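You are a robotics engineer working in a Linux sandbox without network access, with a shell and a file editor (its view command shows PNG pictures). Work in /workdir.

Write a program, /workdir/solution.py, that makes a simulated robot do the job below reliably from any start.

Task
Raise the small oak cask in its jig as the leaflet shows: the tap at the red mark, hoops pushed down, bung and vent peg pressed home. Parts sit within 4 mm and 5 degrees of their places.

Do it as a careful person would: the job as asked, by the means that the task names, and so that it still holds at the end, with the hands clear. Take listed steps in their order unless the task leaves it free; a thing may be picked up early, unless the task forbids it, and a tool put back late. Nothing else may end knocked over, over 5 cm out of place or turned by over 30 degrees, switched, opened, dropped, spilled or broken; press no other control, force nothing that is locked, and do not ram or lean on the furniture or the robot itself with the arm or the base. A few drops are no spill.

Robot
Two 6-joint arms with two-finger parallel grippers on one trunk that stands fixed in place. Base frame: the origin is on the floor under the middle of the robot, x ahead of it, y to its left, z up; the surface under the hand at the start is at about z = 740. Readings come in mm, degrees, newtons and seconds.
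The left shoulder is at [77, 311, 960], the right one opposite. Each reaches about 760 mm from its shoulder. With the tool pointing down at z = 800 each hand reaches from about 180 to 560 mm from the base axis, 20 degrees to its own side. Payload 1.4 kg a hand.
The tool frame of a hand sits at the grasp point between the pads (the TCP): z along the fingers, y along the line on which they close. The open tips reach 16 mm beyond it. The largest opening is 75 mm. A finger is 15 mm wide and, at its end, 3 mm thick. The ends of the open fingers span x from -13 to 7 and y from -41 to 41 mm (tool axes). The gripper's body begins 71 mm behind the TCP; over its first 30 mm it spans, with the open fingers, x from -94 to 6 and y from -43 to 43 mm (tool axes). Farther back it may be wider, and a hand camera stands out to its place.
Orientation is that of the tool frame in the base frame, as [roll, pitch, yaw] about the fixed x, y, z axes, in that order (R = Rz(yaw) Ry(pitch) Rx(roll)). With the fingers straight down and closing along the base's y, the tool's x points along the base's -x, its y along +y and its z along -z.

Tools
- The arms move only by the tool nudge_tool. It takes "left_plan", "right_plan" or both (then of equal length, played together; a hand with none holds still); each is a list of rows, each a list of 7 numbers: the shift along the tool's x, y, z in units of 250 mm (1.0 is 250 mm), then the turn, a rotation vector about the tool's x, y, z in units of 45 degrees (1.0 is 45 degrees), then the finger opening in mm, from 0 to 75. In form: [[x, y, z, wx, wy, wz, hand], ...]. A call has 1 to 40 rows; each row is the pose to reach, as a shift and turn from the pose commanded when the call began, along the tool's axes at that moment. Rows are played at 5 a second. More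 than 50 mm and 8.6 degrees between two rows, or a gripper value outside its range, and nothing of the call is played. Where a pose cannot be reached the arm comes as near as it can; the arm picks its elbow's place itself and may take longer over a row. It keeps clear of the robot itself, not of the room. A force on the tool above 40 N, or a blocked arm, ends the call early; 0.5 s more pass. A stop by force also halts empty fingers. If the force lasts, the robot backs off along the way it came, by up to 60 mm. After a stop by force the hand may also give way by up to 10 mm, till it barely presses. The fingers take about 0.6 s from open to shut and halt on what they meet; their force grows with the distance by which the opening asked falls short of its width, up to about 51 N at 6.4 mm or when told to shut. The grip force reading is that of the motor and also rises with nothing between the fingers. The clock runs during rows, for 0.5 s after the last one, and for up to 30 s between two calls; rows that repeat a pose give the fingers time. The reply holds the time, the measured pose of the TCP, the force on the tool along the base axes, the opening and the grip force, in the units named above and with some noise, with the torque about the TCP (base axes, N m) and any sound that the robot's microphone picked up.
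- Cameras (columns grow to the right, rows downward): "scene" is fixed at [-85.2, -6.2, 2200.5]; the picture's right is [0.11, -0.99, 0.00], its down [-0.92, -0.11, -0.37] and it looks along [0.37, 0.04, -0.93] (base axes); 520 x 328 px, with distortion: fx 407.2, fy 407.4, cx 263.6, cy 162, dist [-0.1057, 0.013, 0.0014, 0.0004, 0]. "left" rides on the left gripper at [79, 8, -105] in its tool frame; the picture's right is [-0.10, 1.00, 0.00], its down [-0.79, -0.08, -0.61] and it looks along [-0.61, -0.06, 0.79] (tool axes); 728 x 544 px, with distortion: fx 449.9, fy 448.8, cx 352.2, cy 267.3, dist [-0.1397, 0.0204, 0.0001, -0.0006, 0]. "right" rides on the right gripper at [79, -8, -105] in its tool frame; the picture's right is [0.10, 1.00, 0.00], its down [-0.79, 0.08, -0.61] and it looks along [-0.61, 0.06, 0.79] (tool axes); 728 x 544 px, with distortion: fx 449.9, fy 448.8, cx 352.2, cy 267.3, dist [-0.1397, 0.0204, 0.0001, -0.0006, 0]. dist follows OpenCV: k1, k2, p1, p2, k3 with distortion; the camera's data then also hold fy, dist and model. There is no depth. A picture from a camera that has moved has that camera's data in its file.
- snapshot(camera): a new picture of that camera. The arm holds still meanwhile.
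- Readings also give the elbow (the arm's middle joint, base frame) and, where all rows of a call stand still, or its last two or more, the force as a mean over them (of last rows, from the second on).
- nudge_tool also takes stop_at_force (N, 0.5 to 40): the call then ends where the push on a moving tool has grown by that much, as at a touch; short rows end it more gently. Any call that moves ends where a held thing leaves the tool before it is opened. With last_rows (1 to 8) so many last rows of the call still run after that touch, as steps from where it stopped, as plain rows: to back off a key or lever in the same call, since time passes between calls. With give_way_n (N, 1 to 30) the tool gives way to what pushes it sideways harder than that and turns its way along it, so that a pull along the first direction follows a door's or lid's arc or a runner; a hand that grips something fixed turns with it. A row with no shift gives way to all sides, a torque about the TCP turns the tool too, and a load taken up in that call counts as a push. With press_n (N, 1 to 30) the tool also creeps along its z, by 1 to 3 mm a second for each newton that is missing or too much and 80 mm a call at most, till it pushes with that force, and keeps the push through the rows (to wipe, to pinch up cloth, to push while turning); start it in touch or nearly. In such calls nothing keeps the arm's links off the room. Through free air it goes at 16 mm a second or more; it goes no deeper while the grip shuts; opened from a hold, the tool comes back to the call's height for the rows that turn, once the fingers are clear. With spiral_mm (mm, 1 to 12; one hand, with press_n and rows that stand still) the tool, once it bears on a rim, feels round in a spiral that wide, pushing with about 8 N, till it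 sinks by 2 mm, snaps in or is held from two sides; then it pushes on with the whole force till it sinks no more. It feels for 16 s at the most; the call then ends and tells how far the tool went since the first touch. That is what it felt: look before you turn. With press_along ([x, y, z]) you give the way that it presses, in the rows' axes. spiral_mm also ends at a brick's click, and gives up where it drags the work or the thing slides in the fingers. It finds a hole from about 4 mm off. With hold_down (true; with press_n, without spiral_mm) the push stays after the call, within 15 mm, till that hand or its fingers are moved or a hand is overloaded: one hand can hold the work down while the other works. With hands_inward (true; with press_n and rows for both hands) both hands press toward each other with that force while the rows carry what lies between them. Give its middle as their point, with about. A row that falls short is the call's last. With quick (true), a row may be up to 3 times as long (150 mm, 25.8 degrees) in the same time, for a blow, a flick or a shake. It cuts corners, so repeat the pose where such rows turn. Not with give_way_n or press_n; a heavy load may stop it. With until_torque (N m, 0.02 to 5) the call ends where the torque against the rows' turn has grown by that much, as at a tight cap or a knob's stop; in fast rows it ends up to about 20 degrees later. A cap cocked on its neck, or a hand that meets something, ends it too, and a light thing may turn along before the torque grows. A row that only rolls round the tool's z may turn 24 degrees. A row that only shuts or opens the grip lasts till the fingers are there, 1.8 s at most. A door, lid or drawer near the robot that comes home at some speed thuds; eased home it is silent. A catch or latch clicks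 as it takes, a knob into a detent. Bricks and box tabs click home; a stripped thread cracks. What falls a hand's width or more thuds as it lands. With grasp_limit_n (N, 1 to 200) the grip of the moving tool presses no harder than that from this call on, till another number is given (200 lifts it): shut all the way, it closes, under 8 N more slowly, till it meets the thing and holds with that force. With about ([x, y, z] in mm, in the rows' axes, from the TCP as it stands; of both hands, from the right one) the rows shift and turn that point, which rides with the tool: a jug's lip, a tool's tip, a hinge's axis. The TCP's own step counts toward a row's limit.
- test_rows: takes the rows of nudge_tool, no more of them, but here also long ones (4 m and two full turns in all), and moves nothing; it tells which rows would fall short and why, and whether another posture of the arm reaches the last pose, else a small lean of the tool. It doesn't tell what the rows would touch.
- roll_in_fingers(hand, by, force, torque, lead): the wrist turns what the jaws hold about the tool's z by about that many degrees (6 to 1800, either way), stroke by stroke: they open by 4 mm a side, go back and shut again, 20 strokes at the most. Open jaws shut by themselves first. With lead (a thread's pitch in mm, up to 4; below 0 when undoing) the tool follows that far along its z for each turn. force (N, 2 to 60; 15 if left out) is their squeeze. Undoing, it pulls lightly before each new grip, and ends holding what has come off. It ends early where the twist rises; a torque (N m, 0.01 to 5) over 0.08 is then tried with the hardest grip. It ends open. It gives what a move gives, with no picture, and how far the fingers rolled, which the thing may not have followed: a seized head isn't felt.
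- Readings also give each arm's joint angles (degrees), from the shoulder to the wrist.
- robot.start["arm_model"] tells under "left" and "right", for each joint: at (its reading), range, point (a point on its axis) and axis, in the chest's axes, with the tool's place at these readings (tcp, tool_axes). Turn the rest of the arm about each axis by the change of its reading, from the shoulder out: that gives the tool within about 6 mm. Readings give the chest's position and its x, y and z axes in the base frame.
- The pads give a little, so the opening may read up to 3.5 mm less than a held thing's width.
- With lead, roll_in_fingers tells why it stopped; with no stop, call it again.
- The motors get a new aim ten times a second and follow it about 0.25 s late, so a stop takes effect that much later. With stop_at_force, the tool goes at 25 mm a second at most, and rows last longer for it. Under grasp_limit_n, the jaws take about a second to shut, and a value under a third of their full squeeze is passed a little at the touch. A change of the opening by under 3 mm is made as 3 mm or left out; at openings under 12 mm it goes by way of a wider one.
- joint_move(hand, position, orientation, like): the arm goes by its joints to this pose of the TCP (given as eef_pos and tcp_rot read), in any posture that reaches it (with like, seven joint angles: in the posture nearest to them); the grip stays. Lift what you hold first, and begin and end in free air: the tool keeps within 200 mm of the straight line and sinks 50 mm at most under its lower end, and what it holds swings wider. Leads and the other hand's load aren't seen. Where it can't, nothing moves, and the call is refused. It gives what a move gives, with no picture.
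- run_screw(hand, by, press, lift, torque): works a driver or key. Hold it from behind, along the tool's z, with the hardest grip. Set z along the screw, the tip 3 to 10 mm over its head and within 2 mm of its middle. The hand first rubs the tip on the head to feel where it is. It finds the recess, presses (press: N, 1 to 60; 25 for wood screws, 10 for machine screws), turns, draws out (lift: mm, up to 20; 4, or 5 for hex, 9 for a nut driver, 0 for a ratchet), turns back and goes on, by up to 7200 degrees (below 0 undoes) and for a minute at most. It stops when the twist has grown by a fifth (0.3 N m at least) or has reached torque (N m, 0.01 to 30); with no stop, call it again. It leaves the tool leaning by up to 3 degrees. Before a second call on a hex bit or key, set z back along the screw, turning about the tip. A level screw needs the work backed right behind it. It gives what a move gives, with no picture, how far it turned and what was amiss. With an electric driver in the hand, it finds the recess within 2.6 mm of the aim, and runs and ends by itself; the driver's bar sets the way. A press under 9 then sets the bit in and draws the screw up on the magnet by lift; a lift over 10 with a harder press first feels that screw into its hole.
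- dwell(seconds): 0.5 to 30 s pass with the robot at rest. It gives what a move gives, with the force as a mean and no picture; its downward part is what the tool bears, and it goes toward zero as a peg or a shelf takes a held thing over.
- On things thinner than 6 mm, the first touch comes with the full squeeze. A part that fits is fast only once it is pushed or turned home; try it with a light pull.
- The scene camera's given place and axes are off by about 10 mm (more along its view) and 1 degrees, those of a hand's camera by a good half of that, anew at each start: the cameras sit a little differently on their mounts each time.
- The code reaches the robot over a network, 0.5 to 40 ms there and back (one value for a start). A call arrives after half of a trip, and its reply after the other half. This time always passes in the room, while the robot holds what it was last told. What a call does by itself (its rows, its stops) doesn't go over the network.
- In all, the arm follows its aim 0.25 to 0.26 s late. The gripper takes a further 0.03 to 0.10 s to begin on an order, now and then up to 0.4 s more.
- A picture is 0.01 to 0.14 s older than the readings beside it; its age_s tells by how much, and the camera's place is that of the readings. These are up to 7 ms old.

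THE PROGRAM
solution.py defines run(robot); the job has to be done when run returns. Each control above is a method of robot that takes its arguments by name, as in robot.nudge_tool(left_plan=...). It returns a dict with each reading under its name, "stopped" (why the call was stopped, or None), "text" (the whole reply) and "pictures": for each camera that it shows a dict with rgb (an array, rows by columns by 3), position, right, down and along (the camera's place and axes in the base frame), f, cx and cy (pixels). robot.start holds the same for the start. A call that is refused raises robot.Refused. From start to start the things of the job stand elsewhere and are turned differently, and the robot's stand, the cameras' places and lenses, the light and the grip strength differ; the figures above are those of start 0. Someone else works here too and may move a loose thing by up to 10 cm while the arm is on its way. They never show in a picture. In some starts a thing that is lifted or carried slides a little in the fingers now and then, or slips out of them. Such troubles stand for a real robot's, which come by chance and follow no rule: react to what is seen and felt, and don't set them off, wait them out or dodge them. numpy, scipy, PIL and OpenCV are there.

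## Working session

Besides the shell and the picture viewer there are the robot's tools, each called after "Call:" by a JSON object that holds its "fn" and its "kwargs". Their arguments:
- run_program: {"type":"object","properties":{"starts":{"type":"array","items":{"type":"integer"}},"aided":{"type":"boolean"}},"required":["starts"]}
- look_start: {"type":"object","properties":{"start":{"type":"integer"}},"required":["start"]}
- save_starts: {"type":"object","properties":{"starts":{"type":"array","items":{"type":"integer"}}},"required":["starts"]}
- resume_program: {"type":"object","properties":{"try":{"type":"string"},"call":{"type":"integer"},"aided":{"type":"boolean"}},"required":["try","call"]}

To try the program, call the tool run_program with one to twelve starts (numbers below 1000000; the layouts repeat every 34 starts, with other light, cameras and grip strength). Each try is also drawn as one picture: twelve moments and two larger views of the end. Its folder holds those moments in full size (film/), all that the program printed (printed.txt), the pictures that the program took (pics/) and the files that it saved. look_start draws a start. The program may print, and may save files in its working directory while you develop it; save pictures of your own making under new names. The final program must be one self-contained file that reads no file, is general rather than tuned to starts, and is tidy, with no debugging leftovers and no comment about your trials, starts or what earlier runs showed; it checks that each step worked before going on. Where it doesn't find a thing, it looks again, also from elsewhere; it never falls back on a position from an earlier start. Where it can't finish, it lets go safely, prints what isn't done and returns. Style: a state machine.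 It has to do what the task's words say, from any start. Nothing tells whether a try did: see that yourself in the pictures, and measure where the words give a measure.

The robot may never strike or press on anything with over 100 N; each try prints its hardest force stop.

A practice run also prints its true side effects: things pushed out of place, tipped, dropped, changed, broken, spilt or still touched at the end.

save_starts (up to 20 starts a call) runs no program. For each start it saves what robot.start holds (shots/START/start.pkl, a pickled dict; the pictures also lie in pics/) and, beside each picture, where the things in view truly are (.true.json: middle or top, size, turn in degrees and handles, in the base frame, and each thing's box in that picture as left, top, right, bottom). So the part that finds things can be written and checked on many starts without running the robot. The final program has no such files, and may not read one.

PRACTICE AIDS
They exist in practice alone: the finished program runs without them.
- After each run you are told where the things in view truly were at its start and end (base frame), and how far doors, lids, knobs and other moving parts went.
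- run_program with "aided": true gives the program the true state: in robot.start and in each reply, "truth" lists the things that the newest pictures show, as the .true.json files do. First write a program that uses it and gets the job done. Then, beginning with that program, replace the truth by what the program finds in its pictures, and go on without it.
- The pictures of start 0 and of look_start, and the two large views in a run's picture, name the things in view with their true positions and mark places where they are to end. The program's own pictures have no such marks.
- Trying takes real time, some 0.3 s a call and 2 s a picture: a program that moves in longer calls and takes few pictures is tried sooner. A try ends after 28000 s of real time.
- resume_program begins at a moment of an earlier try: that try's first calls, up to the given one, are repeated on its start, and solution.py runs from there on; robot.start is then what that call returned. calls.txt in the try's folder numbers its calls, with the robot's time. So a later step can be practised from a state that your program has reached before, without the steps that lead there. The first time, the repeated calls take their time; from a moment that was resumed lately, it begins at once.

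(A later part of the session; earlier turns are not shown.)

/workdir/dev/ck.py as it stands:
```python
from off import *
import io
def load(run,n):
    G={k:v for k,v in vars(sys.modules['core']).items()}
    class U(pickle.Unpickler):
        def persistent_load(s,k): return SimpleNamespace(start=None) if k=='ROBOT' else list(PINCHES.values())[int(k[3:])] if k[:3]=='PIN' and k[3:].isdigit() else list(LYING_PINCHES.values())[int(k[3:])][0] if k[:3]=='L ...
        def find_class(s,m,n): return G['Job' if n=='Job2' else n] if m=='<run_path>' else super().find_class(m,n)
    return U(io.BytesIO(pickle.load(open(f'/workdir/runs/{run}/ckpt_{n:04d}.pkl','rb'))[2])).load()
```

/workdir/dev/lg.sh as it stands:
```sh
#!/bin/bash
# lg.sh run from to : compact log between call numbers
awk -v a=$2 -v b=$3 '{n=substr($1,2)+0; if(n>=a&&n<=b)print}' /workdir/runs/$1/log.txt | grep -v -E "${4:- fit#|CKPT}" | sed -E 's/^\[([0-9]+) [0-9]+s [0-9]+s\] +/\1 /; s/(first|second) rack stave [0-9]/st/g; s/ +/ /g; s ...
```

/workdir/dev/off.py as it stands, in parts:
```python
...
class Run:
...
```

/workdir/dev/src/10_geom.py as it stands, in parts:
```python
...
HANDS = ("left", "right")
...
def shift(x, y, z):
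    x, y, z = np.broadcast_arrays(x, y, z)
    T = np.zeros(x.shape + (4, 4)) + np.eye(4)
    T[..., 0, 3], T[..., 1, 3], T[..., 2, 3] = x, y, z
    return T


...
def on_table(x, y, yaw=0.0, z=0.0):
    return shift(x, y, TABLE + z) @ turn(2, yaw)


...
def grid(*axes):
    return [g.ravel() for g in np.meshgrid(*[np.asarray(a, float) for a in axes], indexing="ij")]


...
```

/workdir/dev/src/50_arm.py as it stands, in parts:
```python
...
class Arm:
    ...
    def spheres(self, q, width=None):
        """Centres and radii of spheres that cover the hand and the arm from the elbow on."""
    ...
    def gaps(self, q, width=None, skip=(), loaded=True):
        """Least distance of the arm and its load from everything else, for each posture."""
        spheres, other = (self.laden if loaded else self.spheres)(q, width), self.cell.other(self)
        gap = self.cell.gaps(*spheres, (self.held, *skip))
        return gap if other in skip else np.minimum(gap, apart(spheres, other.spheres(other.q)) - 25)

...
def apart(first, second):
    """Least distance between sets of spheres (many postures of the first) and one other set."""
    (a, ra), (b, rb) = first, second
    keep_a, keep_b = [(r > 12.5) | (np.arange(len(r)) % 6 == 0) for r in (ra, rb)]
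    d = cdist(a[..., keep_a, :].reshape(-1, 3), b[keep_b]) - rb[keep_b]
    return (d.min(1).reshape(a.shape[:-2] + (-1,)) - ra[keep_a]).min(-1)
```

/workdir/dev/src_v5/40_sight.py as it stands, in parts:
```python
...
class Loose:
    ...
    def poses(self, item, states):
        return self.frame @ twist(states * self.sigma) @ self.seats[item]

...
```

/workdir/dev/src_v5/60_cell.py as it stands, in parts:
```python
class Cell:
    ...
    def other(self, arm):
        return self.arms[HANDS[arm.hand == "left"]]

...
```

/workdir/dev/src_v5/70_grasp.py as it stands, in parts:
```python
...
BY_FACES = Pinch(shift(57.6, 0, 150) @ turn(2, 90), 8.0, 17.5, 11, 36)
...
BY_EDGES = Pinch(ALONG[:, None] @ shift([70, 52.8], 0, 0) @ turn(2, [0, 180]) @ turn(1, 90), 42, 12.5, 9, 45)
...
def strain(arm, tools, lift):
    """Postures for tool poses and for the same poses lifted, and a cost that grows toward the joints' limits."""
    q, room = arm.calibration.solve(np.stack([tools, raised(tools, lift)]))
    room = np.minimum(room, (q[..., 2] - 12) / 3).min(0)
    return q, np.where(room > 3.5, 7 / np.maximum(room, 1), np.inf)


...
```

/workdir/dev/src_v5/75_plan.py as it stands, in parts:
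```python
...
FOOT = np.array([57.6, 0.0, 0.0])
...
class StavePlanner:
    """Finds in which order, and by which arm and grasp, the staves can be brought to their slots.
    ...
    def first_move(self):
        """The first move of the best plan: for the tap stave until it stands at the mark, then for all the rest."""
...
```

```bash
cd /workdir/dev; cat > t29.py <<'E'
from ck import *
job=load('046_start0',424); cell=job.cell
b=StavePlanner(cell).first_move().body
G=grid(range(250, 601, 50), range(-200, 301, 50), range(0, 360, 20), range(70, 400, 40))
places = on_table(*G) @ shift(*-FOOT)
leans=np.arange(-20,71,5)
for hand in HANDS:
    arm=cell.arms[hand]; giver=cell.other(arm)
    print('taker',hand)
    for fl in (0,1):
        print('  maxh',[ (int(l),int(G[3][np.isfinite(strain(arm,places@BY_FACES.poses[fl*19+i],36)[1])].max(initial=0))) for i,l in enumerate(leans) if i%2==0])
    if hand=='left': continue
    for k in range(len(BY_EDGES.holds)):
        h=BY_EDGES.holds[k]
        if abs(h[2,3]-80)>14 or k//76!=2 or (k%19) not in (2,4,7,10): continue
        g,f=strain(giver,places@h,0); ok=np.flatnonzero(np.isfinite(f)); out=[]
        if len(ok):
            ok=ok[giver.gaps(g[0,ok],65,[b,arm],False)>25]
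        for fl in (0,1):
          for i in (4,6,8,10,12,14):
            if not len(ok): out.append(0); continue
            tk,s=strain(arm,places[ok]@BY_FACES.poses[fl*19+i],36); j=np.flatnonzero(np.isfinite(s))
            out.append(sum(apart(giver.spheres(g[:1,ok[x]],65),arm.spheres(tk[0,x],30))[0]>35 for x in j[::max(1,len(j)//30)])*max(1,len(j)//30))
        print('  ',k,'z',h[:3,2].round(1),'x',h[:3,0].round(1),len(ok),'minh',G[3][ok].min(initial=999),[int(o) for o in out])
E
python t29.py
```

```text
taker left
  maxh [(-20, 150), (-10, 110), (0, 70), (10, 110), (20, 150), (30, 190), (40, 270), (50, 310), (60, 350), (70, 390)]
  maxh [(-20, 150), (-10, 110), (0, 70), (10, 110), (20, 150), (30, 190), (40, 270), (50, 310), (60, 350), (70, 390)]
taker right
  maxh [(-20, 150), (-10, 110), (0, 70), (10, 110), (20, 150), (30, 230), (40, 270), (50, 310), (60, 350), (70, 390)]
  maxh [(-20, 150), (-10, 110), (0, 70), (10, 110), (20, 150), (30, 230), (40, 270), (50, 310), (60, 350), (70, 390)]
   154 z [-1.   0.   0.2] x [0.2 0.  1. ] 0 minh 999.0 [0, 0, 0, 0, 0, 0, 0, 0, 0, 0, 0, 0]
   156 z [-1.  0. -0.] x [-0.  0.  1.] 2 minh 110.0 [0, 0, 0, 0, 0, 0, 0, 0, 0, 0, 0, 0]
   159 z [-1.   0.  -0.3] x [-0.3  0.   1. ] 378 minh 70.0 [0, 0, 1, 0, 0, 0, 0, 0, 3, 7, 10, 20]
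   162 z [-0.9  0.  -0.5] x [-0.5  0.   0.9] 581 minh 70.0 [0, 0, 0, 0, 0, 0, 0, 0, 0, 0, 0, 0]
   173 z [-1.  -0.  -0.2] x [ 0.2 -0.  -1. ] 3102 minh 70.0 [0, 0, 0, 0, 0, 0, 0, 0, 0, 0, 0, 0]
   175 z [-1.  0.  0.] x [-0. -0. -1.] 2687 minh 70.0 [0, 0, 0, 0, 0, 0, 0, 18, 59, 132, 279, 480]
   178 z [-1.   0.   0.3] x [-0.3 -0.  -1. ] 1635 minh 150.0 [0, 0, 0, 0, 0, 0, 0, 0, 0, 9, 72, 180]
   181 z [-0.9  0.   0.5] x [-0.5 -0.  -0.9] 649 minh 190.0 [0, 0, 0, 0, 0, 0, 0, 0, 0, 0, 0, 10]
   192 z [ 1.  -0.   0.2] x [-0.2  0.   1. ] 1 minh 390.0 [0, 0, 0, 0, 0, 0, 0, 0, 0, 0, 0, 0]
   194 z [ 1. -0. -0.] x [ 0. -0.  1.] 1 minh 110.0 [0, 0, 0, 0, 0, 0, 0, 0, 0, 0, 0, 0]
   197 z [ 1.  -0.  -0.3] x [ 0.3 -0.   1. ] 397 minh 70.0 [0, 0, 0, 0, 0, 14, 0, 0, 0, 0, 0, 0]
   200 z [ 0.9 -0.  -0.5] x [ 0.5 -0.   0.9] 584 minh 70.0 [0, 0, 0, 0, 0, 0, 0, 0, 0, 0, 0, 0]
   211 z [ 1.  -0.  -0.2] x [-0.2  0.  -1. ] 3149 minh 70.0 [0, 0, 0, 0, 0, 0, 0, 0, 0, 0, 0, 0]
   213 z [ 1. -0.  0.] x [ 0.  0. -1.] 2771 minh 70.0 [0, 12, 57, 136, 261, 224, 0, 0, 0, 0, 0, 0]
   216 z [ 1.  -0.   0.3] x [ 0.3  0.  -1. ] 1690 minh 150.0 [0, 0, 0, 9, 74, 186, 0, 0, 0, 0, 0, 0]
   219 z [ 0.9 -0.   0.5] x [ 0.5  0.  -0.9] 668 minh 190.0 [0, 0, 0, 0, 2, 14, 0, 0, 0, 0, 0, 0]
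```

```bash
cd /workdir; dev/lg.sh 046_start5 416 431 "CKPT" 200; dev/lg.sh 046_start5 450 461 "CKPT" 200; dev/lg.sh 046_start5 476 490 "CKPT" 200; echo; dev/lg.sh 046_start5 180 215 " fit#|CKPT" 120; echo;  dev/lg.sh 046_start0 207 219 " fit#|CKPT" 120
```

```text
417 fit#183 align ['417_left'] [0. 0. 0. 0. 0. 0.]
417 fit#184 locate ['417_left'] st 0.88/0.36/38 [0.1 -0.1 0. 0. 0.3 -0.1] [0.1 -2.5 -2.1 0. 0.2 0.]
417 fit#185 locate ['417_left'] st 0.93/0.42/44 [0.1 -1.6 0.7 -1.9 0.6 -0.6] [-0.8 -2.8 -5.1 -0.4 0.3 0.]
417 locate st True
420 fit#186 align ['420_left'] [0. 0. 0. 0. 0. 0.]
420 fit#187 locate ['420_left'] st 0.89/0.41/47 [-0.1 -0.5 0.1 0. 0.1 0.1] [-0.5 -0.9 -0.5 -0. 0. -0.]
420 fit#188 locate ['420_left'] st 0.92/0.45/47 [-0.6 -4.3 1.8 -3.1 0.3 -0.9] [-0.5 -0.9 -1.8 -0.1 0.1 0.]
420 locate st True
421 reached st left lean 45 skew 0 err [0.4 -0.4 -0.9]
422 shut 10.40
426 shut 7.50
428 picked st left w 7.50 q [18.6 13.3 94.2 33.8 -31.1 -37.3]
429 REPLY nudge_tool stopped in row 4 (left hand): the held thing left the tool; the commanded pose is now the measured one []
429 TROUBLE place 1 Trouble('the st has slipped out of the fingers')
429 STATE recover
431 STATE search
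450 recognise True 5 17 [458.2 620.1 751.7] tilt 89.90 z [0.1 1. 0.] x [0. 0. -1.] ('oak stave', array([9., -4., -4.]), 173.0, 91)
451 DONE st None ('oak stave', array([9., -4., -4.]), 173.0, 91) 0---00-400
451 STATE fetch st left pinch 0 lean 45 from None slot 6
455 fit#247 align ['455_left'] second rack 0.97/0.00/50 [-0.4 -3.1 -3. -0.5 0.2 -0.7]
455 fit#248 locate ['455_left'] second rack 0.97/0.00/50 st 0.92/0.37/38 [-0.3 0.2 -0.1 0.3 0.2 0.1] [0.1 0.2 0.4 -0. 0.2 -0.1]
455 fit#249 locate ['455_left'] second rack 0.97/0.00/52 st 0.88/0.35/40 [-1.4 -0.3 0. -0. 0.6 -0.4] [-0.3 -0.5 -0.5 0.2 0. -0.]
455 locate st True
458 fit#250 align ['458_left'] second rack 0.97/0.00/52 [0.2 0.1 -0.1 0. -0. 0.1]
458 fit#251 locate ['458_left'] second rack 0.97/0.00/52 st 0.89/0.37/37 [-0.4 0. -0. 0.1 0.1 -0.3] [0. 0. 0. 0. 0. 0.]
458 fit#252 locate ['458_left'] second rack 0.97/0.00/53 st 0.90/0.35/38 [-0.7 -0.9 -0.2 -1. 0.2 -0.2] [0. -0. -0. 0. 0. 0.]
458 locate st True
459 reached st left lean 45 skew 0 err [-0.6 -0.7 -0.7]
460 REPLY nudge_tool stopped in row 5 (left hand): the force on the tool passed its limit at 40 N (the readings are from after the stop); the commanded pose is now the measured one []
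460 TROUBLE fetch 2 Trouble('the left arm was stopped in row 5 (left hand): the force on the tool passed its limit at 40 N (the readings are from after the stop); the commanded pose is now the measure
460 STATE recover
476 DONE st second rack ('oak stave', array([10., 3., 0.]), -114.0, 1) 0---00-400
476 STATE fetch st left pinch 0 lean 45 from None slot 6
479 fit#294 align ['479_left'] second rack 0.97/0.00/52 [-1.9 -1.2 -3.1 -0.5 0.3 0.2]
479 fit#295 locate ['479_left'] second rack 0.97/0.00/52 st 0.92/0.34/41 [0.8 -0. -0.1 0.3 -0.1 0.7] [-0. -0. 0.3 -0.1 -0.1 0.]
479 fit#296 locate ['479_left'] second rack 0.97/0.00/51 st 0.86/0.38/38 [0.8 0.9 0.4 -0.2 -0.2 -0.3] [0.1 0.2 -1.1 0.2 -0.1 0.]
479 locate st True
482 fit#297 align ['482_left'] second rack 0.97/0.00/53 [0.2 0. -0.2 0. -0. -0.1]
482 fit#298 locate ['482_left'] second rack 0.97/0.00/53 st 0.93/0.42/45 [0.2 -0. 0. -0.1 -0.1 -0.1] [0. 0. -0.2 0. -0. -0.]
482 fit#299 locate ['482_left'] second rack 0.97/0.00/53 st 0.94/0.45/44 [0.1 -0.3 -0. -0.4 0. -0.1] [-0. 0. -0.1 0. -0. -0.]
482 locate st True
484 reached st left lean 45 skew 0 err [1.1 -0.2 1.1]
485 shut 7.80
487 picked st left w 7.50 q [-15.6 -1. 107.5 60.1 -45.4 -78.5]
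489 watch from [-195.2 -114. 181.9]

182 locate st True 5 [4.7 1.3 24.3] [0.5 -0.5 0.3]
184 steer [23.8 -6.5 1.7]
186 locate st True 5 [27. -4.6 24.7] [-1.4 -3.1 0.2]
188 steer [47. -10.1 5.8]
190 locate st True 5 [52.8 -8.7 32.5] [-2.2 -7.4 -0.]
192 steer [51.3 -11.5 5.8]
194 locate st True 5 [56. -11.2 31.5] [-2.4 -8. -0.]
195 bear [0. 0. -1.2] -> 5 [39. -3.4 21.9] [-1.1 -5.3 -0.] w 7.80
196 bear [-0.5 0. -1.6] -> 5 [1.5 4.2 14.5] [0.4 -0.1 -0.1] w 8.10
197 bear [0.1 0. -1.] -> 5 [2.9 5.1 6.4] [0.2 -0.3 0.2] w 7.80
198 bear [0.1 0. -1.] -> 5 [2.5 4.2 4.1] [-0.1 -0.4 0.2] w 7.80
199 bear [0.1 0. -1.] -> 5 [3.9 2.9 4.4] [-0.5 -0.7 0.1] w 7.80
199 TROUBLE place 1 Trouble('the left arm cannot follow a straight way')
199 STATE recover
201 watch from [-203.9 -117.3 149.]
205 locate st True 5 [19.7 -4.2 32.6] [0.2 -4.4 -0.5]
207 steer [14.3 -3.1 4.3]
209 locate st True 5 [20.6 -3.6 31.4] [-0.4 -4.1 0.2]
211 steer [22.1 -3.6 -3.5]
213 locate st True 5 [25.2 -3.3 21.8] [-0.4 -4. 0.4]
215 steer [11.8 -1.9 2.3]

207 DONE st jig ('oak stave', array([-4., 2., -0.]), 52.0, 3) 3---3-----
207 STATE fetch st left pinch 0 lean 10 from None slot 9
210 locate st True
213 locate st True
214 reached st left lean 10 skew 0 err [0.3 0.5 0.8]
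215 shut 7.80
217 picked st left w 7.80 q [11.3 16.1 82.8 74.6 -8.8 -57.9]
218 REPLY nudge_tool stopped in row 5 (left hand): the held thing left the tool; the commanded pose is now the measured 
218 TROUBLE place 1 Trouble('the st has slipped out of the fingers')
218 STATE recover
```

```bash
cd /workdir/dev; ./lg.sh 046_start5 168 182 " fit#|CKPT" 120; cat > t30.py <<'E'
from off import *
r=Run(sys.argv[1]); a,b=map(int,sys.argv[2:4])
np.set_printoptions(precision=1)
for e in r.log:
    if e[0]=='ease' and a<=e[1]<=b: print(e[1],e[2],'aim',e[4],'q-aim',e[5]-e[4],'cmd-aim',e[6]-e[4],'F',e[12])
E
python t30.py 046_start5 176 232; python - <<'E'
from ck import *
job=load('046_start5',62); print(job.cell.arms['left'].kinematics.limits.T)
E
```

```text
168 locate st True
169 reached st left lean 20 skew 0 err [-0.1 -0.8 -0.3]
170 shut 10.40
173 shut 7.80
175 picked st left w 7.80 q [-7.3 1.2 106.5 60.6 -20.1 109.5]
178 watch from [-199.3 -118.9 153.]
182 locate st True 5 [4.7 1.3 24.3] [0.5 -0.5 0.3]
183 left aim [ -12.6   59.7   17.8   95.9   19.9 -103.1] q-aim [ 0.   0.  -1.4 -3.6 -0.3  0. ] cmd-aim [ 0.  -0.2 -0.2 -0.   0.1  0.2] F [-2.4  0.2 -1.7]
184 left aim [ -12.6   59.7   17.8   95.9   19.9 -103.1] q-aim [-0.2  0.9 -1.7 -3.  -0.1 -0. ] cmd-aim [ 0.  -0.2 -0.   0.2  0.2  0.2] F [ 3.7 -0.7 -0.7]
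187 left aim [ -12.6   61.2   14.8   97.8   19.7 -102.8] q-aim [ 0.  -0.7  1.4 -5.3 -0.   0.1] cmd-aim [ 0.1 -0.4  0.2  0.4  0.2  0.2] F [-4.1 -0.3 -1.8]
188 left aim [ -12.6   61.2   14.8   97.8   19.7 -102.8] q-aim [ 0.1  0.8 -1.6 -6.8  0.1  0. ] cmd-aim [ 0.1 -0.2 -0.   0.6  0.2  0.2] F [-2.1  0.1 -1.1]
191 left aim [ -12.8   62.9   11.3   99.7   19.8 -102.8] q-aim [ 0.1 -0.1 -0.  -9.7 -0.1 -0. ] cmd-aim [ 0.  -0.4  0.2  0.8  0.2  0.2] F [ 1.6 -0.6 -0.5]
192 left aim [ -12.8   62.9   11.3   99.7   19.8 -102.8] q-aim [-0.  -0.3  0.8 -8.9 -0.  -0.1] cmd-aim [ 0.  -0.3  0.2  1.   0.2  0.2] F [ 1.7  0.3 -1.4]
195 left aim [ -12.8   62.1   14.4   97.3   19.7 -102.8] q-aim [ 0.1 -0.5  0.9 -5.7 -0.6  0.1] cmd-aim [ 0.   0.2  0.2  1.4 -0.4  0.2] F [-1.6 -0.1 -0.6]
196 left aim [ -13.    58.1   22.1   93.6   19.7 -102.9] q-aim [-0.   0.4  0.1 -0.3 -0.9  0.1] cmd-aim [-0.1  0.4  0.4  2.6 -0.4  0.2] F [ 4.  -0.5  1. ]
197 left aim [ -13.    57.6   25.2   91.1   19.7 -102.9] q-aim [ 0.2 -0.1  0.9 -0.9 -0.8  0.1] cmd-aim [ 0.   0.1  0.2  1.2 -0.3  0.2] F [-0.2  0.2 -0.5]
198 left aim [ -13.    57.2   27.8   88.8   19.7 -102.9] q-aim [ 0.2 -0.4  0.3 -0.1 -0.5  0. ] cmd-aim [ 0.   0.1  0.2  1.2 -0.3  0.2] F [-4.8  0.4 -1.8]
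199 left aim [ -13.    57.1   28.5   88.2   19.7 -103. ] q-aim [ 0.3 -0.5  0.1 -0.1 -0.1  0.2] cmd-aim [ 0.   0.1  0.2  1.2 -0.3  0.2] F [0.2 0.5 2.3]
206 left aim [ -13.2   59.1   18.9   96.    19.4 -103.5] q-aim [-0.1  0.6  0.6 -2.1  0.   0.2] cmd-aim [ 0.  -0.2 -0.   1.2  0.3  0.2] F [-0.3 -0.1 -1.6]
207 left aim [ -13.2   59.1   18.9   96.    19.4 -103.5] q-aim [ 0.  -0.5  0.2 -2.2 -0.   0. ] cmd-aim [ 0.  -0.4 -0.2  1.4  0.2  0.1] F [-3.   0.3 -1.4]
210 left aim [ -13.1   59.5   18.    96.6   19.5 -103.1] q-aim [ 0.  -0.3 -0.9 -3.7 -0.1 -0. ] cmd-aim [ 0.  -0.3 -0.3  1.6  0.3  0.1] F [-3.3  0.2 -2. ]
211 left aim [ -13.1   59.5   18.    96.6   19.5 -103.1] q-aim [ 0.1  1.2 -1.2 -3.1 -0.1 -0.1] cmd-aim [ 0.  -0.2 -0.1  1.8  0.3  0.1] F [ 3.3 -0.5 -0.8]
214 left aim [ -13.    59.6   17.9   96.6   19.6 -102.8] q-aim [ 0.1 -0.9  1.7 -2.8  0.2  0.1] cmd-aim [-0.  -0.4  0.1  2.   0.3  0.2] F [-3.1  0.  -0.6]
215 left aim [ -13.    59.6   17.9   96.6   19.6 -102.8] q-aim [ 0.1 -0.9  1.4 -2.6  0.1  0.1] cmd-aim [-0.1 -0.2 -0.1  2.2  0.3  0.1] F [-1.2  0.8 -0.5]
218 left aim [ -13.    58.5   22.    93.6   19.7 -102.7] q-aim [ 0.   0.1  0.1  0.7 -0.4 -0.2] cmd-aim [-0.1  0.5 -0.   2.6 -0.5  0.1] F [-3.3  0.9 -1. ]
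219 left aim [ -13.    58.    24.1   92.    19.7 -102.7] q-aim [ 0.1  1.7 -1.3  1.2 -0.5 -0.2] cmd-aim [-0.1  0.5 -0.   2.6 -0.5  0.1] F [ 4.9 -0.9 -0.4]
220 left aim [ -13.2   54.9   33.1   86.    19.7 -102.8] q-aim [ 0.3  1.  -1.9  1.9 -0.1  0.1] cmd-aim [-0.1  0.4 -0.1  2.4 -0.4  0.1] F [-3.5  0.7 -2.2]
221 left aim [ -13.2   54.9   33.1   86.    19.7 -102.8] q-aim [ 0.3  0.6 -1.2  1.2 -0.1  0. ] cmd-aim [-0.1  0.4 -0.1  2.4 -0.4  0.1] F [-2.2  0.6 -0.4]
222 left aim [ -13.4   54.9   33.3   85.8   19.7 -103.1] q-aim [ 0.2  0.  -0.4  0.6 -0.5 -0.1] cmd-aim [-0.1  0.3 -0.1  2.5 -0.3  0.1] F [3.6 0.5 0.8]
223 left aim [ -13.2   54.9   32.8   86.4   19.2 -103.2] q-aim [ 0.1  0.2 -0.5  0.6 -0.1  0. ] cmd-aim [-0.1  0.2 -0.2  2.5 -0.   0.1] F [ 0.  -0.3 -0.2]
225 left aim [ -13.1   55.8   26.4   92.6   19.3 -103.2] q-aim [-0.1 -0.  -0.2  2.4 -0.2 -0.2] cmd-aim [-0.1  0.2 -0.2  2.5 -0.   0.1] F [ 0.8 -0.6 -0.5]Traceback (most recent call last):
  File "<stdin>", line 2, in <module>
  File "/workdir/dev/ck.py", line 8, in load
    return U(io.BytesIO(pickle.load(open(f'/workdir/runs/{run}/ckpt_{n:04d}.pkl','rb'))[2])).load()
                                    ~~~~^^^^^^^^^^^^^^^^^^^^^^^^^^^^^^^^^^^^^^^^^^^^^^
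FileNotFoundError: [Errno 2] No such file or directory: '/workdir/runs/046_start5/ckpt_0062.pkl'
```

```bash
cd /workdir/dev; wc -l src/*; ls; ls ../runs | tail -5
```

```text
   112 src/10_geom.py
   143 src/20_kin.py
   155 src/30_shape.py
    23 src/35_parts.py
    50 src/36_parts.py
   300 src/40_sight.py
   312 src/50_arm.py
   178 src/60_cell.py
   122 src/65_find.py
    65 src/67_survey.py
   136 src/70_grasp.py
   125 src/75_plan.py
   239 src/80_handle.py
    85 src/82_fetch.py
   110 src/85_steps.py
   228 src/87_top.py
    97 src/89_search.py
   145 src/90_job.py
  2625 total
ba1.py
ba2.py
ba3.py
ba4.py
bafinger.py
build.py
ck.py
core.py
dbg.py
dims.py
ed.py
edge0.py
errm.py
errm2.py
exp1.py
exp10.py
exp11.py
exp12.py
exp13.py
exp14.py
exp15.py
exp16.py
exp17.py
exp18.py
exp2.py
exp3.py
exp4.py
exp5.py
exp6.py
exp7.py
exp8.py
exp9.py
f1.py
f2.py
f3.py
fake.py
jigs.pkl
job.py
lay.py
lg.sh
lib0.py
off.py
shapes0.py
sheet.py
show.py
src
src_v1
src_v2
src_v3
src_v4
src_v5
st.sh
surv.py
t1.py
t10.py
t11.py
t12.py
t13.py
t14.py
t15.py
t16.py
t17.py
t18.py
t19.py
t2.py
t20.py
t21.py
t22.py
t23.py
t24.py
t25.py
t26.py
t27.py
t28.py
t29.py
t3.py
t30.py
t4.py
t5.py
t6.py
t7.py
t8.py
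t9.py
tc1.pkl
tc2.pkl
tc3.pkl
top.py
vis0.py
world.py
x1.py
045_start13
045_start6
045_start9
046_start0
046_start5
```

```bash
cd /workdir/dev; cat src/00* src/10_geom* src/20_kin* src/30_shape* 2>/dev/null
```

```text
"""Raises the oak cask in its jig.

Lengths are mm and angles degrees unless a name says otherwise; poses are 4x4 matrices.
The file has five layers: geometry, arm models, shapes and vision, motion, and the job's state machine.
"""
import itertools
from contextlib import contextmanager, suppress
from functools import lru_cache
from types import SimpleNamespace

import cv2
import numpy as np
from numpy.linalg import inv
from scipy import ndimage
from scipy.sparse.csgraph import dijkstra
from scipy.spatial import ConvexHull
from scipy.spatial.distance import cdist
from scipy.spatial.transform import Rotation

HANDS = ("left", "right")
TABLE, TABLE_EDGE = 740.0, 175.0
UP = np.array([0.0, 0.0, 1.0])


class Trouble(Exception):
    """A step did not go as intended; the state machine decides what to do about it."""


# ---------------------------------------------------------------- geometry

def norm(v):
    return np.linalg.norm(v, axis=-1)


def unit(v):
    v = np.asarray(v, float)
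    return v / np.maximum(norm(v), 1e-12)[..., None]


def wrap(angle, period=360.0):
    return (angle + period / 2) % period - period / 2


def shift(x, y, z):
    x, y, z = np.broadcast_arrays(x, y, z)
    T = np.zeros(x.shape + (4, 4)) + np.eye(4)
    T[..., 0, 3], T[..., 1, 3], T[..., 2, 3] = x, y, z
    return T


def turn(axis, angle):
    """Rotation about the x, y or z axis (0, 1, 2); the angle may be an array."""
    angle = np.radians(angle)
    i, j = (axis + 1) % 3, (axis + 2) % 3
    T = np.zeros(np.shape(angle) + (4, 4)) + np.eye(4)
    T[..., i, i] = T[..., j, j] = np.cos(angle)
    T[..., j, i] = np.sin(angle)
    T[..., i, j] = -np.sin(angle)
    return T


def pose(R, p):
    T = np.eye(4)
    T[:3, :3], T[:3, 3] = R, p
    return T


def apply(T, points):
    """Points moved by one pose or by a stack of poses."""
    moved = np.asarray(points, float) @ np.swapaxes(T[..., :3, :3], -1, -2)
    return moved + (T[:3, 3] if T.ndim == 2 else T[..., None, :3, 3])


def twist(x):
    """Pose from a shift and a rotation vector (six numbers, or rows of six)."""
    x = np.asarray(x, float)
    T = shift(x[..., 0], x[..., 1], x[..., 2])
    T[..., :3, :3] = Rotation.from_rotvec(np.radians(x[..., 3:])).as_matrix()
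    return T


def untwist(T):
    return np.concatenate([T[..., :3, 3], np.degrees(Rotation.from_matrix(T[..., :3, :3]).as_rotvec())], -1)


def between(A, B, steps):
    """Poses on the straight way from A (left out) to B."""
    return A @ twist(np.arange(1, steps + 1)[:, None] / steps * untwist(inv(A) @ B))


def heading(v):
    return np.degrees(np.arctan2(v[..., 1], v[..., 0]))


def tilt(T):
    return np.degrees(np.arccos(np.clip(T[..., 2, 2], -1, 1)))


def on_table(x, y, yaw=0.0, z=0.0):
    return shift(x, y, TABLE + z) @ turn(2, yaw)


def ring(radius, z, count, phase=0.0):
    a = np.radians(phase) + np.arange(count) * 2 * np.pi / count
    return np.c_[radius * np.cos(a), radius * np.sin(a), np.full(count, float(z))]


def grid(*axes):
    return [g.ravel() for g in np.meshgrid(*[np.asarray(a, float) for a in axes], indexing="ij")]


DOWN = turn(1, 180.0)


# ---------------------------------------------------------------- arm models

class Kinematics:
    """One arm as its readings see it. Joints: base, shoulder, elbow, wrist pitch, wrist yaw, roll."""

    def __init__(self, start, hand):
        model = start["arm_model"][hand]
        real = [0, 1, 3, 4, 5, 6]
        point = np.array(model["point"])[real] + start["chest position"]
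        axis = unit(np.array(model["axis"])[real])
        tool = pose(np.array(model["tool_axes"]).T, np.add(model["tcp"], start["chest position"]))
        wrist = point[5] + axis[5] * ((point[4] - point[5]) @ axis[5])
        self.base = np.r_[point[0, :2], point[1, 2]]
        self.offset = norm(point[1] - self.base)
        self.links = norm(np.diff([point[1], point[2], point[3], wrist], axis=0))
        self.wrist = apply(inv(tool), wrist)
        self.limits = np.array([[-170.0, 170.0]] * 6)
        q = self.solve(tool)[0]
        sense = np.sign((self.forward(q)[2] * axis).sum(1))[:, None]
        travel = np.array(model["range"])[real] - np.array(model["at"])[real, None]
        self.limits = np.sort(q[:, None] + sense * travel, axis=1)

    def forward(self, q):
        """Tool pose, and a point and an axis for each joint; q may hold many postures."""
        q = np.asarray(q, float)
        T = shift(*self.base) @ turn(2, q[..., 0])
        frames = [T]
        for k, step in enumerate([(self.offset, 0, 0), (0, 0, self.links[0]), (0, 0, self.links[1])]):
            T = T @ shift(*step) @ turn(1, q[..., k + 1])
            frames.append(T)
        T = T @ shift(0, 0, self.links[2]) @ turn(0, q[..., 4])
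        frames += [T, T]
        points = np.stack([F[..., :3, 3] for F in frames], -2)
        axes = np.stack([F[..., :3, k] for F, k in zip(frames, (2, 1, 1, 1, 0, 2))], -2)
        return T @ turn(2, q[..., 5]) @ shift(*-self.wrist), points, axes

    def tool(self, q):
        return self.forward(q)[0]

    def jacobian(self, q):
        """Tool velocity (mm) and turn (rad) for one radian of each joint."""
        T, points, axes = self.forward(q)
        return np.r_[np.cross(axes, T[:3, 3] - points).T, axes.T]

    def solve(self, T):
        """Joint angles for tool poses, and how many degrees they keep from the nearest limit."""
        d = T[..., :3, :3] @ self.wrist + T[..., :3, 3] - self.base
        base = heading(d)
        R = turn(2, -base) @ T
        pitch = np.degrees(np.arctan2(R[..., 0, 2], R[..., 2, 2])) % 360
        yaw = -np.degrees(np.arcsin(np.clip(R[..., 1, 2], -1, 1)))
        roll = np.degrees(np.arctan2(R[..., 1, 0], R[..., 1, 1]))
        upper, fore, hand = self.links
        out = norm(d[..., :2]) - self.offset - hand * np.sin(np.radians(pitch))
        up = d[..., 2] - hand * np.cos(np.radians(pitch))
        cosine = (out ** 2 + up ** 2 - upper ** 2 - fore ** 2) / (2 * upper * fore)
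        elbow = np.arccos(np.clip(cosine, -1, 1))
        shoulder = np.arctan2(out, up) - np.arctan2(fore * np.sin(elbow), upper + fore * np.cos(elbow))
        shoulder, elbow = np.degrees(shoulder), np.degrees(elbow)
        q = np.stack([base, shoulder, elbow, pitch - shoulder - elbow, yaw, roll], -1)
        room = np.minimum(self.room(q), np.where(cosine < 1, elbow - 12, -12 - 100 * (cosine - 1)))
        return q, room

    def room(self, q):
        return np.minimum(q - self.limits[:, 0], self.limits[:, 1] - q).min(-1)


def nominal_mount(hand):
    """The hand camera's place in the tool frame as it is meant to be."""
    side = 1 if hand == "left" else -1
    axes = np.c_[[-0.0975 * side, 0.9952, 0], [-0.7873, -0.0771 * side, -0.6122], [-0.6093, -0.0597 * side, 0.7907]]
    return pose(Rotation.from_matrix(axes).as_matrix(), [79.2, 7.8 * side, -105.0])


class Calibration:
    """Where the tool and its camera truly are for given readings.

    The unknowns are joint offsets, the camera's mount, the arm's base and the sag of four joints
    under the weight of the hand. They are found from sightings of the fingers and of the jig.
    """

    MEAN = np.r_[np.zeros(18), 0.0, 0.0, 0.45, 0.3]
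    SIGMA = np.r_[1, 1.5, 1.5, 1.5, 1.5, 2, 3.3, 3.3, 6.5, 0.33, 0.33, 0.33, 6, 6, 6, 1.2, 1.2, 1.2, 0.25, 0.25, 0.4, 0.4]

    def __init__(self, kinematics, hand):
        self.kinematics, self.nominal = kinematics, nominal_mount(hand)
        self.values, self.sightings, self.mounts = self.MEAN.copy(), [], []
        self.covariance = np.diag(self.SIGMA ** 2)

    def mount(self, values=None):
        return self.nominal @ twist((self.values if values is None else values)[..., 6:12])

    def _base(self, values):
        return shift(*self.kinematics.base) @ twist(values[..., 12:18]) @ shift(*-self.kinematics.base)

    def _bend(self, q, values):
        T, points, axes = self.kinematics.forward(q)
        mass = T[..., :3, :3] @ [-40.0, 0.0, -120.0] + T[..., :3, 3]
        torque = -0.011 * np.cross(axes, mass[..., None, :] - points)[..., 2]
        zero = 0 * values[..., :1]
        return values[..., :6] + torque * np.concatenate([zero, values[..., 18:], zero], -1)

    def tool(self, q, values=None):
        values = self.values if values is None else values
        return self._base(values) @ self.kinematics.tool(q + self._bend(q, values))

    def solve(self, T):
        """Readings at which the tool is at T, and how many degrees they keep from the nearest limit."""
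        true, room = self.kinematics.solve(inv(self._base(self.values)) @ T)
        q = true - self._bend(true - self._bend(true, self.values), self.values)
        return q, np.minimum(self.kinematics.room(q), np.minimum(room + 4, q[..., 2] - 12))

    def doubt(self, q):
        """One sigma of the camera's pose at q, in the camera's frame."""
        trials = self.values + np.linalg.cholesky(self.covariance).T
        return np.sqrt((untwist(inv(self.tool(q) @ self.mount()) @ self.tool(q, trials) @ self.mount(trials)) ** 2).sum(0))

    def update(self, jig, jig_sigma):
        """Refits the unknowns, with the jig free to move on the table by jig_sigma; returns the jig's pose."""
        sigma = np.r_[self.SIGMA, jig_sigma]
        state = np.r_[(self.values - self.MEAN) / self.SIGMA, 0, 0, 0]
        for _ in range(6):
            trials = (state + np.r_[np.zeros((1, 25)), 1e-4 * np.eye(25)]) * sigma
            values = trials[:, :22] + self.MEAN
            jigs = jig @ shift(trials[:, 22], trials[:, 23], 0) @ turn(2, trials[:, 24])
            errors = [(untwist(inv(seen) @ self.mount(values)), weight) for seen, weight in self.mounts]
            errors += [(untwist(inv(jigs @ seen) @ self.tool(q, values) @ self.mount(values)), weight)
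                       for q, seen, weight in self.sightings]
            errors = [error @ weight for error, weight in errors]
            errors = np.hstack([np.zeros((26, 0))] + [error / (1 + (error[0] ** 2).sum() / 20) ** 0.5 for error in errors])
            J = (errors[1:] - errors[0]).T * 1e4
            covariance = inv(J.T @ J + np.eye(25))
            state = state - covariance @ (J.T @ errors[0] + state)
        self.values = self.MEAN + state[:22] * self.SIGMA
        self.covariance = covariance[:22, :22] * np.outer(self.SIGMA, self.SIGMA)
        x, y, yaw = state[22:] * jig_sigma
        return jig @ shift(x, y, 0) @ turn(2, yaw)


def weight_of(covariance, floor):
    return np.linalg.cholesky(inv(covariance + np.diag(np.square(floor))))


# ---------------------------------------------------------------- shapes

# Log colour of an upright face against the table top: lightness, red over green, green over blue.
MATERIALS = {
    "table": (-0.4, 0, 0), "jig": (-0.25, -0.53, -0.12), "mark": (-0.15, 0.96, -0.03), "lid": (0.18, 0.03, 0.22),
    "pine": (0.18, -0.03, 0.12), "oak": (0.08, 0.1, 0.32), "brass": (-0.35, 0.0, 0.62), "iron": (-0.15, -0.16, -0.17),
    "copper": (-0.5, 0.36, 0.42), "rubber": (-0.12, 0.68, 0.31), "hand": (-0.45, -0.19, -0.19), "unknown": (0.7, -0.25, -0.2),
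}
KIND = {name: k for k, name in enumerate(MATERIALS)}
TO_TONES = np.array([[1 / 3, 1, 0], [1 / 3, -1, 1], [1 / 3, 0, -1]])
TONES = np.array(list(MATERIALS.values()))
COLOURS = TONES @ inv(TO_TONES)
TOP_LIGHT = 0.4
WOODS = [KIND["lid"], KIND["pine"]]


class Shape:
    """A rigid thing made of convex blocks and of tubes along z. It serves sight and collision alike."""

    def __init__(self, spacing=7.0):
        self.spacing = spacing
        self.planes, self.kinds, self.tubes = np.zeros((0, 16, 4)), [], []
        self.edges = np.zeros((0, 4, 3))
        self.corners = np.zeros((0, 3))

    def _cover(self, points):
        self.corners = np.r_[self.corners, points]
        low, high = self.corners.min(0), self.corners.max(0)
        self.middle, self.half = (low + high) / 2, (high - low) / 2

    def line(self, a, b, left=UP, right=-UP):
        """An edge from a to b between faces with the given normals."""
        count = int(norm(b - a) / self.spacing + 0.7)
        points = a + (b - a) * (np.arange(count)[:, None] + 0.5) / max(count, 1)
        rows = np.stack(np.broadcast_arrays(points, unit(b - a), left, right), 1)
        self.edges = np.r_[self.edges, rows]

    def block(self, corners, material, edges=True):
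        corners = np.asarray(corners, float)
        hull = ConvexHull(corners)
        faces = hull.equations
        same = np.abs(faces[:, None] - faces).max(-1) < 1e-4
        first = np.unique(same.argmax(1))
        self.planes = np.r_[self.planes, faces[np.resize(first, 16)][None]]
        self.kinds.append(KIND[material])
        self._cover(corners)
        for i, k in itertools.product(range(len(faces) if edges else 0), range(3)):
            j = hull.neighbors[i, k]
            if i < j and not same[i, j]:
                self.line(*corners[np.delete(hull.simplices[i], k)], faces[i, :3], faces[j, :3])
        return self

    def prism(self, outline, z0, z1, material, edges=True):
        return self.block([(p[0], p[1], z) for p in outline for z in (z0, z1)], material, edges)

    def box(self, x0, x1, y0, y1, z0, z1, material, edges=True):
        return self.prism([(x0, y0), (x1, y0), (x1, y1), (x0, y1)], z0, z1, material, edges)

    def tube(self, inner, outer, z0, z1, material):
        self.tubes.append((inner, outer, z0, z1, KIND[material]))
        for (radius, side), (z, lid) in itertools.product(((outer, 1), (inner, -1)), ((z1, 1), (z0, -1))):
            if radius:
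                out = ring(1, 0, max(12, int(2 * np.pi * radius / self.spacing)), 1.0)
                rows = np.broadcast_arrays(out * radius + UP * z, np.cross(UP, out), out * side, UP * lid)
                self.edges = np.r_[self.edges, np.stack(rows, 1)]
        self._cover(np.r_[ring(outer, z0, 24), ring(outer, z1, 24)])
        return self

    @lru_cache(None)
    def skin(self):
        """Some seventy points spread over the edges."""
        points = self.edges[:, 0]
        chosen, far = [0], np.full(len(points), np.inf)
        while len(chosen) < min(70, len(points)):
            far = np.minimum(far, norm(points - points[chosen[-1]]))
            chosen.append(far.argmax())
        return points[chosen]

    def outline(self, eye):
        """Points and directions of the edges that can show from the eye."""
        point, along, left, right = self.edges.transpose(1, 0, 2)
        a, b = [((eye - point) * face).sum(1) > 0 for face in (left, right)]
        keep = (a != b) | (a & ((left * right).sum(1) < 0.8))
        points, directions = [point[keep]], [along[keep]]
        for _, outer, z0, z1, _ in self.tubes:
            if norm(eye[:2]) > 1.5 * outer:
                half = np.arccos(outer / norm(eye[:2]))
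                count = int((z1 - z0) / self.spacing + 0.7)
                a, z = grid(np.radians(heading(eye)) + [-half, half], z0 + (z1 - z0) * (np.arange(count) + 0.5) / max(count, 1))
                points.append(np.c_[outer * np.cos(a), outer * np.sin(a), z])
                directions.append(np.tile(UP, (len(z), 1)))
        return np.concatenate(points), np.concatenate(directions)

    def cast(self, eye, rays):
        """Depth, material and surface normal where rays from the eye first meet the shape."""
        depth, kind, normal = np.full(len(rays), np.inf), np.zeros(len(rays), int), np.zeros((len(rays), 3))
        rays = np.where(np.abs(rays) < 1e-9, 1e-9, rays)
        ends = (self.middle - eye + np.multiply.outer([-1, 1], self.half)[:, None]) / rays
        near = np.flatnonzero(np.maximum(ends.min(0).max(1), 0) < ends.max(0).min(1))
        rays = rays[near]

        def note(t, material, facing):
            closer = (t > 0) & (t < depth[near])
            at = near[closer]
            depth[at], kind[at], normal[at] = t[closer], material, facing[closer]

        for planes, material in zip(self.planes, self.kinds) if len(near) else ():
            rate = rays @ planes[:, :3].T
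            t = -(planes[:, :3] @ eye + planes[:, 3]) / np.where(np.abs(rate) < 1e-12, 1e-12, rate)
            entry = np.where(rate < 0, t, -np.inf)
            first = entry.max(1)
            note(np.where(first < np.where(rate < 0, np.inf, t).min(1), first, -1), material, planes[entry.argmax(1), :3])
        for inner, outer, z0, z1, material in self.tubes if len(near) else ():
            flat = (rays[:, :2] ** 2).sum(1)
            mid = -(rays[:, :2] @ eye[:2]) / flat
            miss = ((eye[:2] + rays[:, :2] * mid[:, None]) ** 2).sum(1)
            wide, narrow = [np.sqrt(np.maximum(r * r - miss, 0) / flat) for r in (outer, inner)]
            lids = np.sort((np.array([z0, z1]) - eye[2]) / rays[:, 2:], axis=1)
            for a, b, side in ((mid - wide, mid - narrow, 1), (mid + narrow, mid + wide, -1)):
                t = np.maximum(a, lids[:, 0])
                wall = side * unit((eye + rays * t[:, None]) * [1, 1, 0])
                facing = np.where((t > a)[:, None], -np.sign(rays[:, 2:]) * UP, wall)
                note(np.where(t < np.minimum(b, lids[:, 1]), t, -1), material, facing)
        return depth, kind, normal

    def distance(self, points, radii):
        """Gap between spheres and the shape; never overestimated."""
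        beyond = np.abs(points - self.middle) - self.half
        gap = norm(np.maximum(beyond, 0)) - radii
        near = np.flatnonzero(gap < 25)
        if len(near):
            p = points[near]
            parts = [np.full(len(p), np.inf)]
            if len(self.planes):
                parts.append((np.tensordot(p, self.planes[..., :3], (1, 2)) + self.planes[..., 3]).max(2).min(1))
            for inner, outer, z0, z1, _ in self.tubes:
                r = norm(p[:, :2])
                side = np.maximum(r - outer, inner - r if inner else -outer)
                height = np.maximum(p[:, 2] - z1, z0 - p[:, 2])
                parts.append(np.hypot(np.maximum(side, 0), np.maximum(height, 0)) + np.minimum(np.maximum(side, height), 0))
            exact = np.min(parts, 0) - radii[near]
            gap[near] = np.where(beyond[near].max(1) > 0, np.maximum(exact, gap[near]), exact)
        return gap


class Body:
    """A shape at a pose in the room. Its stand is the rack, tray or jig that it sits in, if any."""

    def __init__(self, name, shape, at, stand=None):
        self.name, self.shape, self.pose, self.stand = name, shape, at, stand

    def centre(self):
        return apply(self.pose, self.shape.middle)
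```

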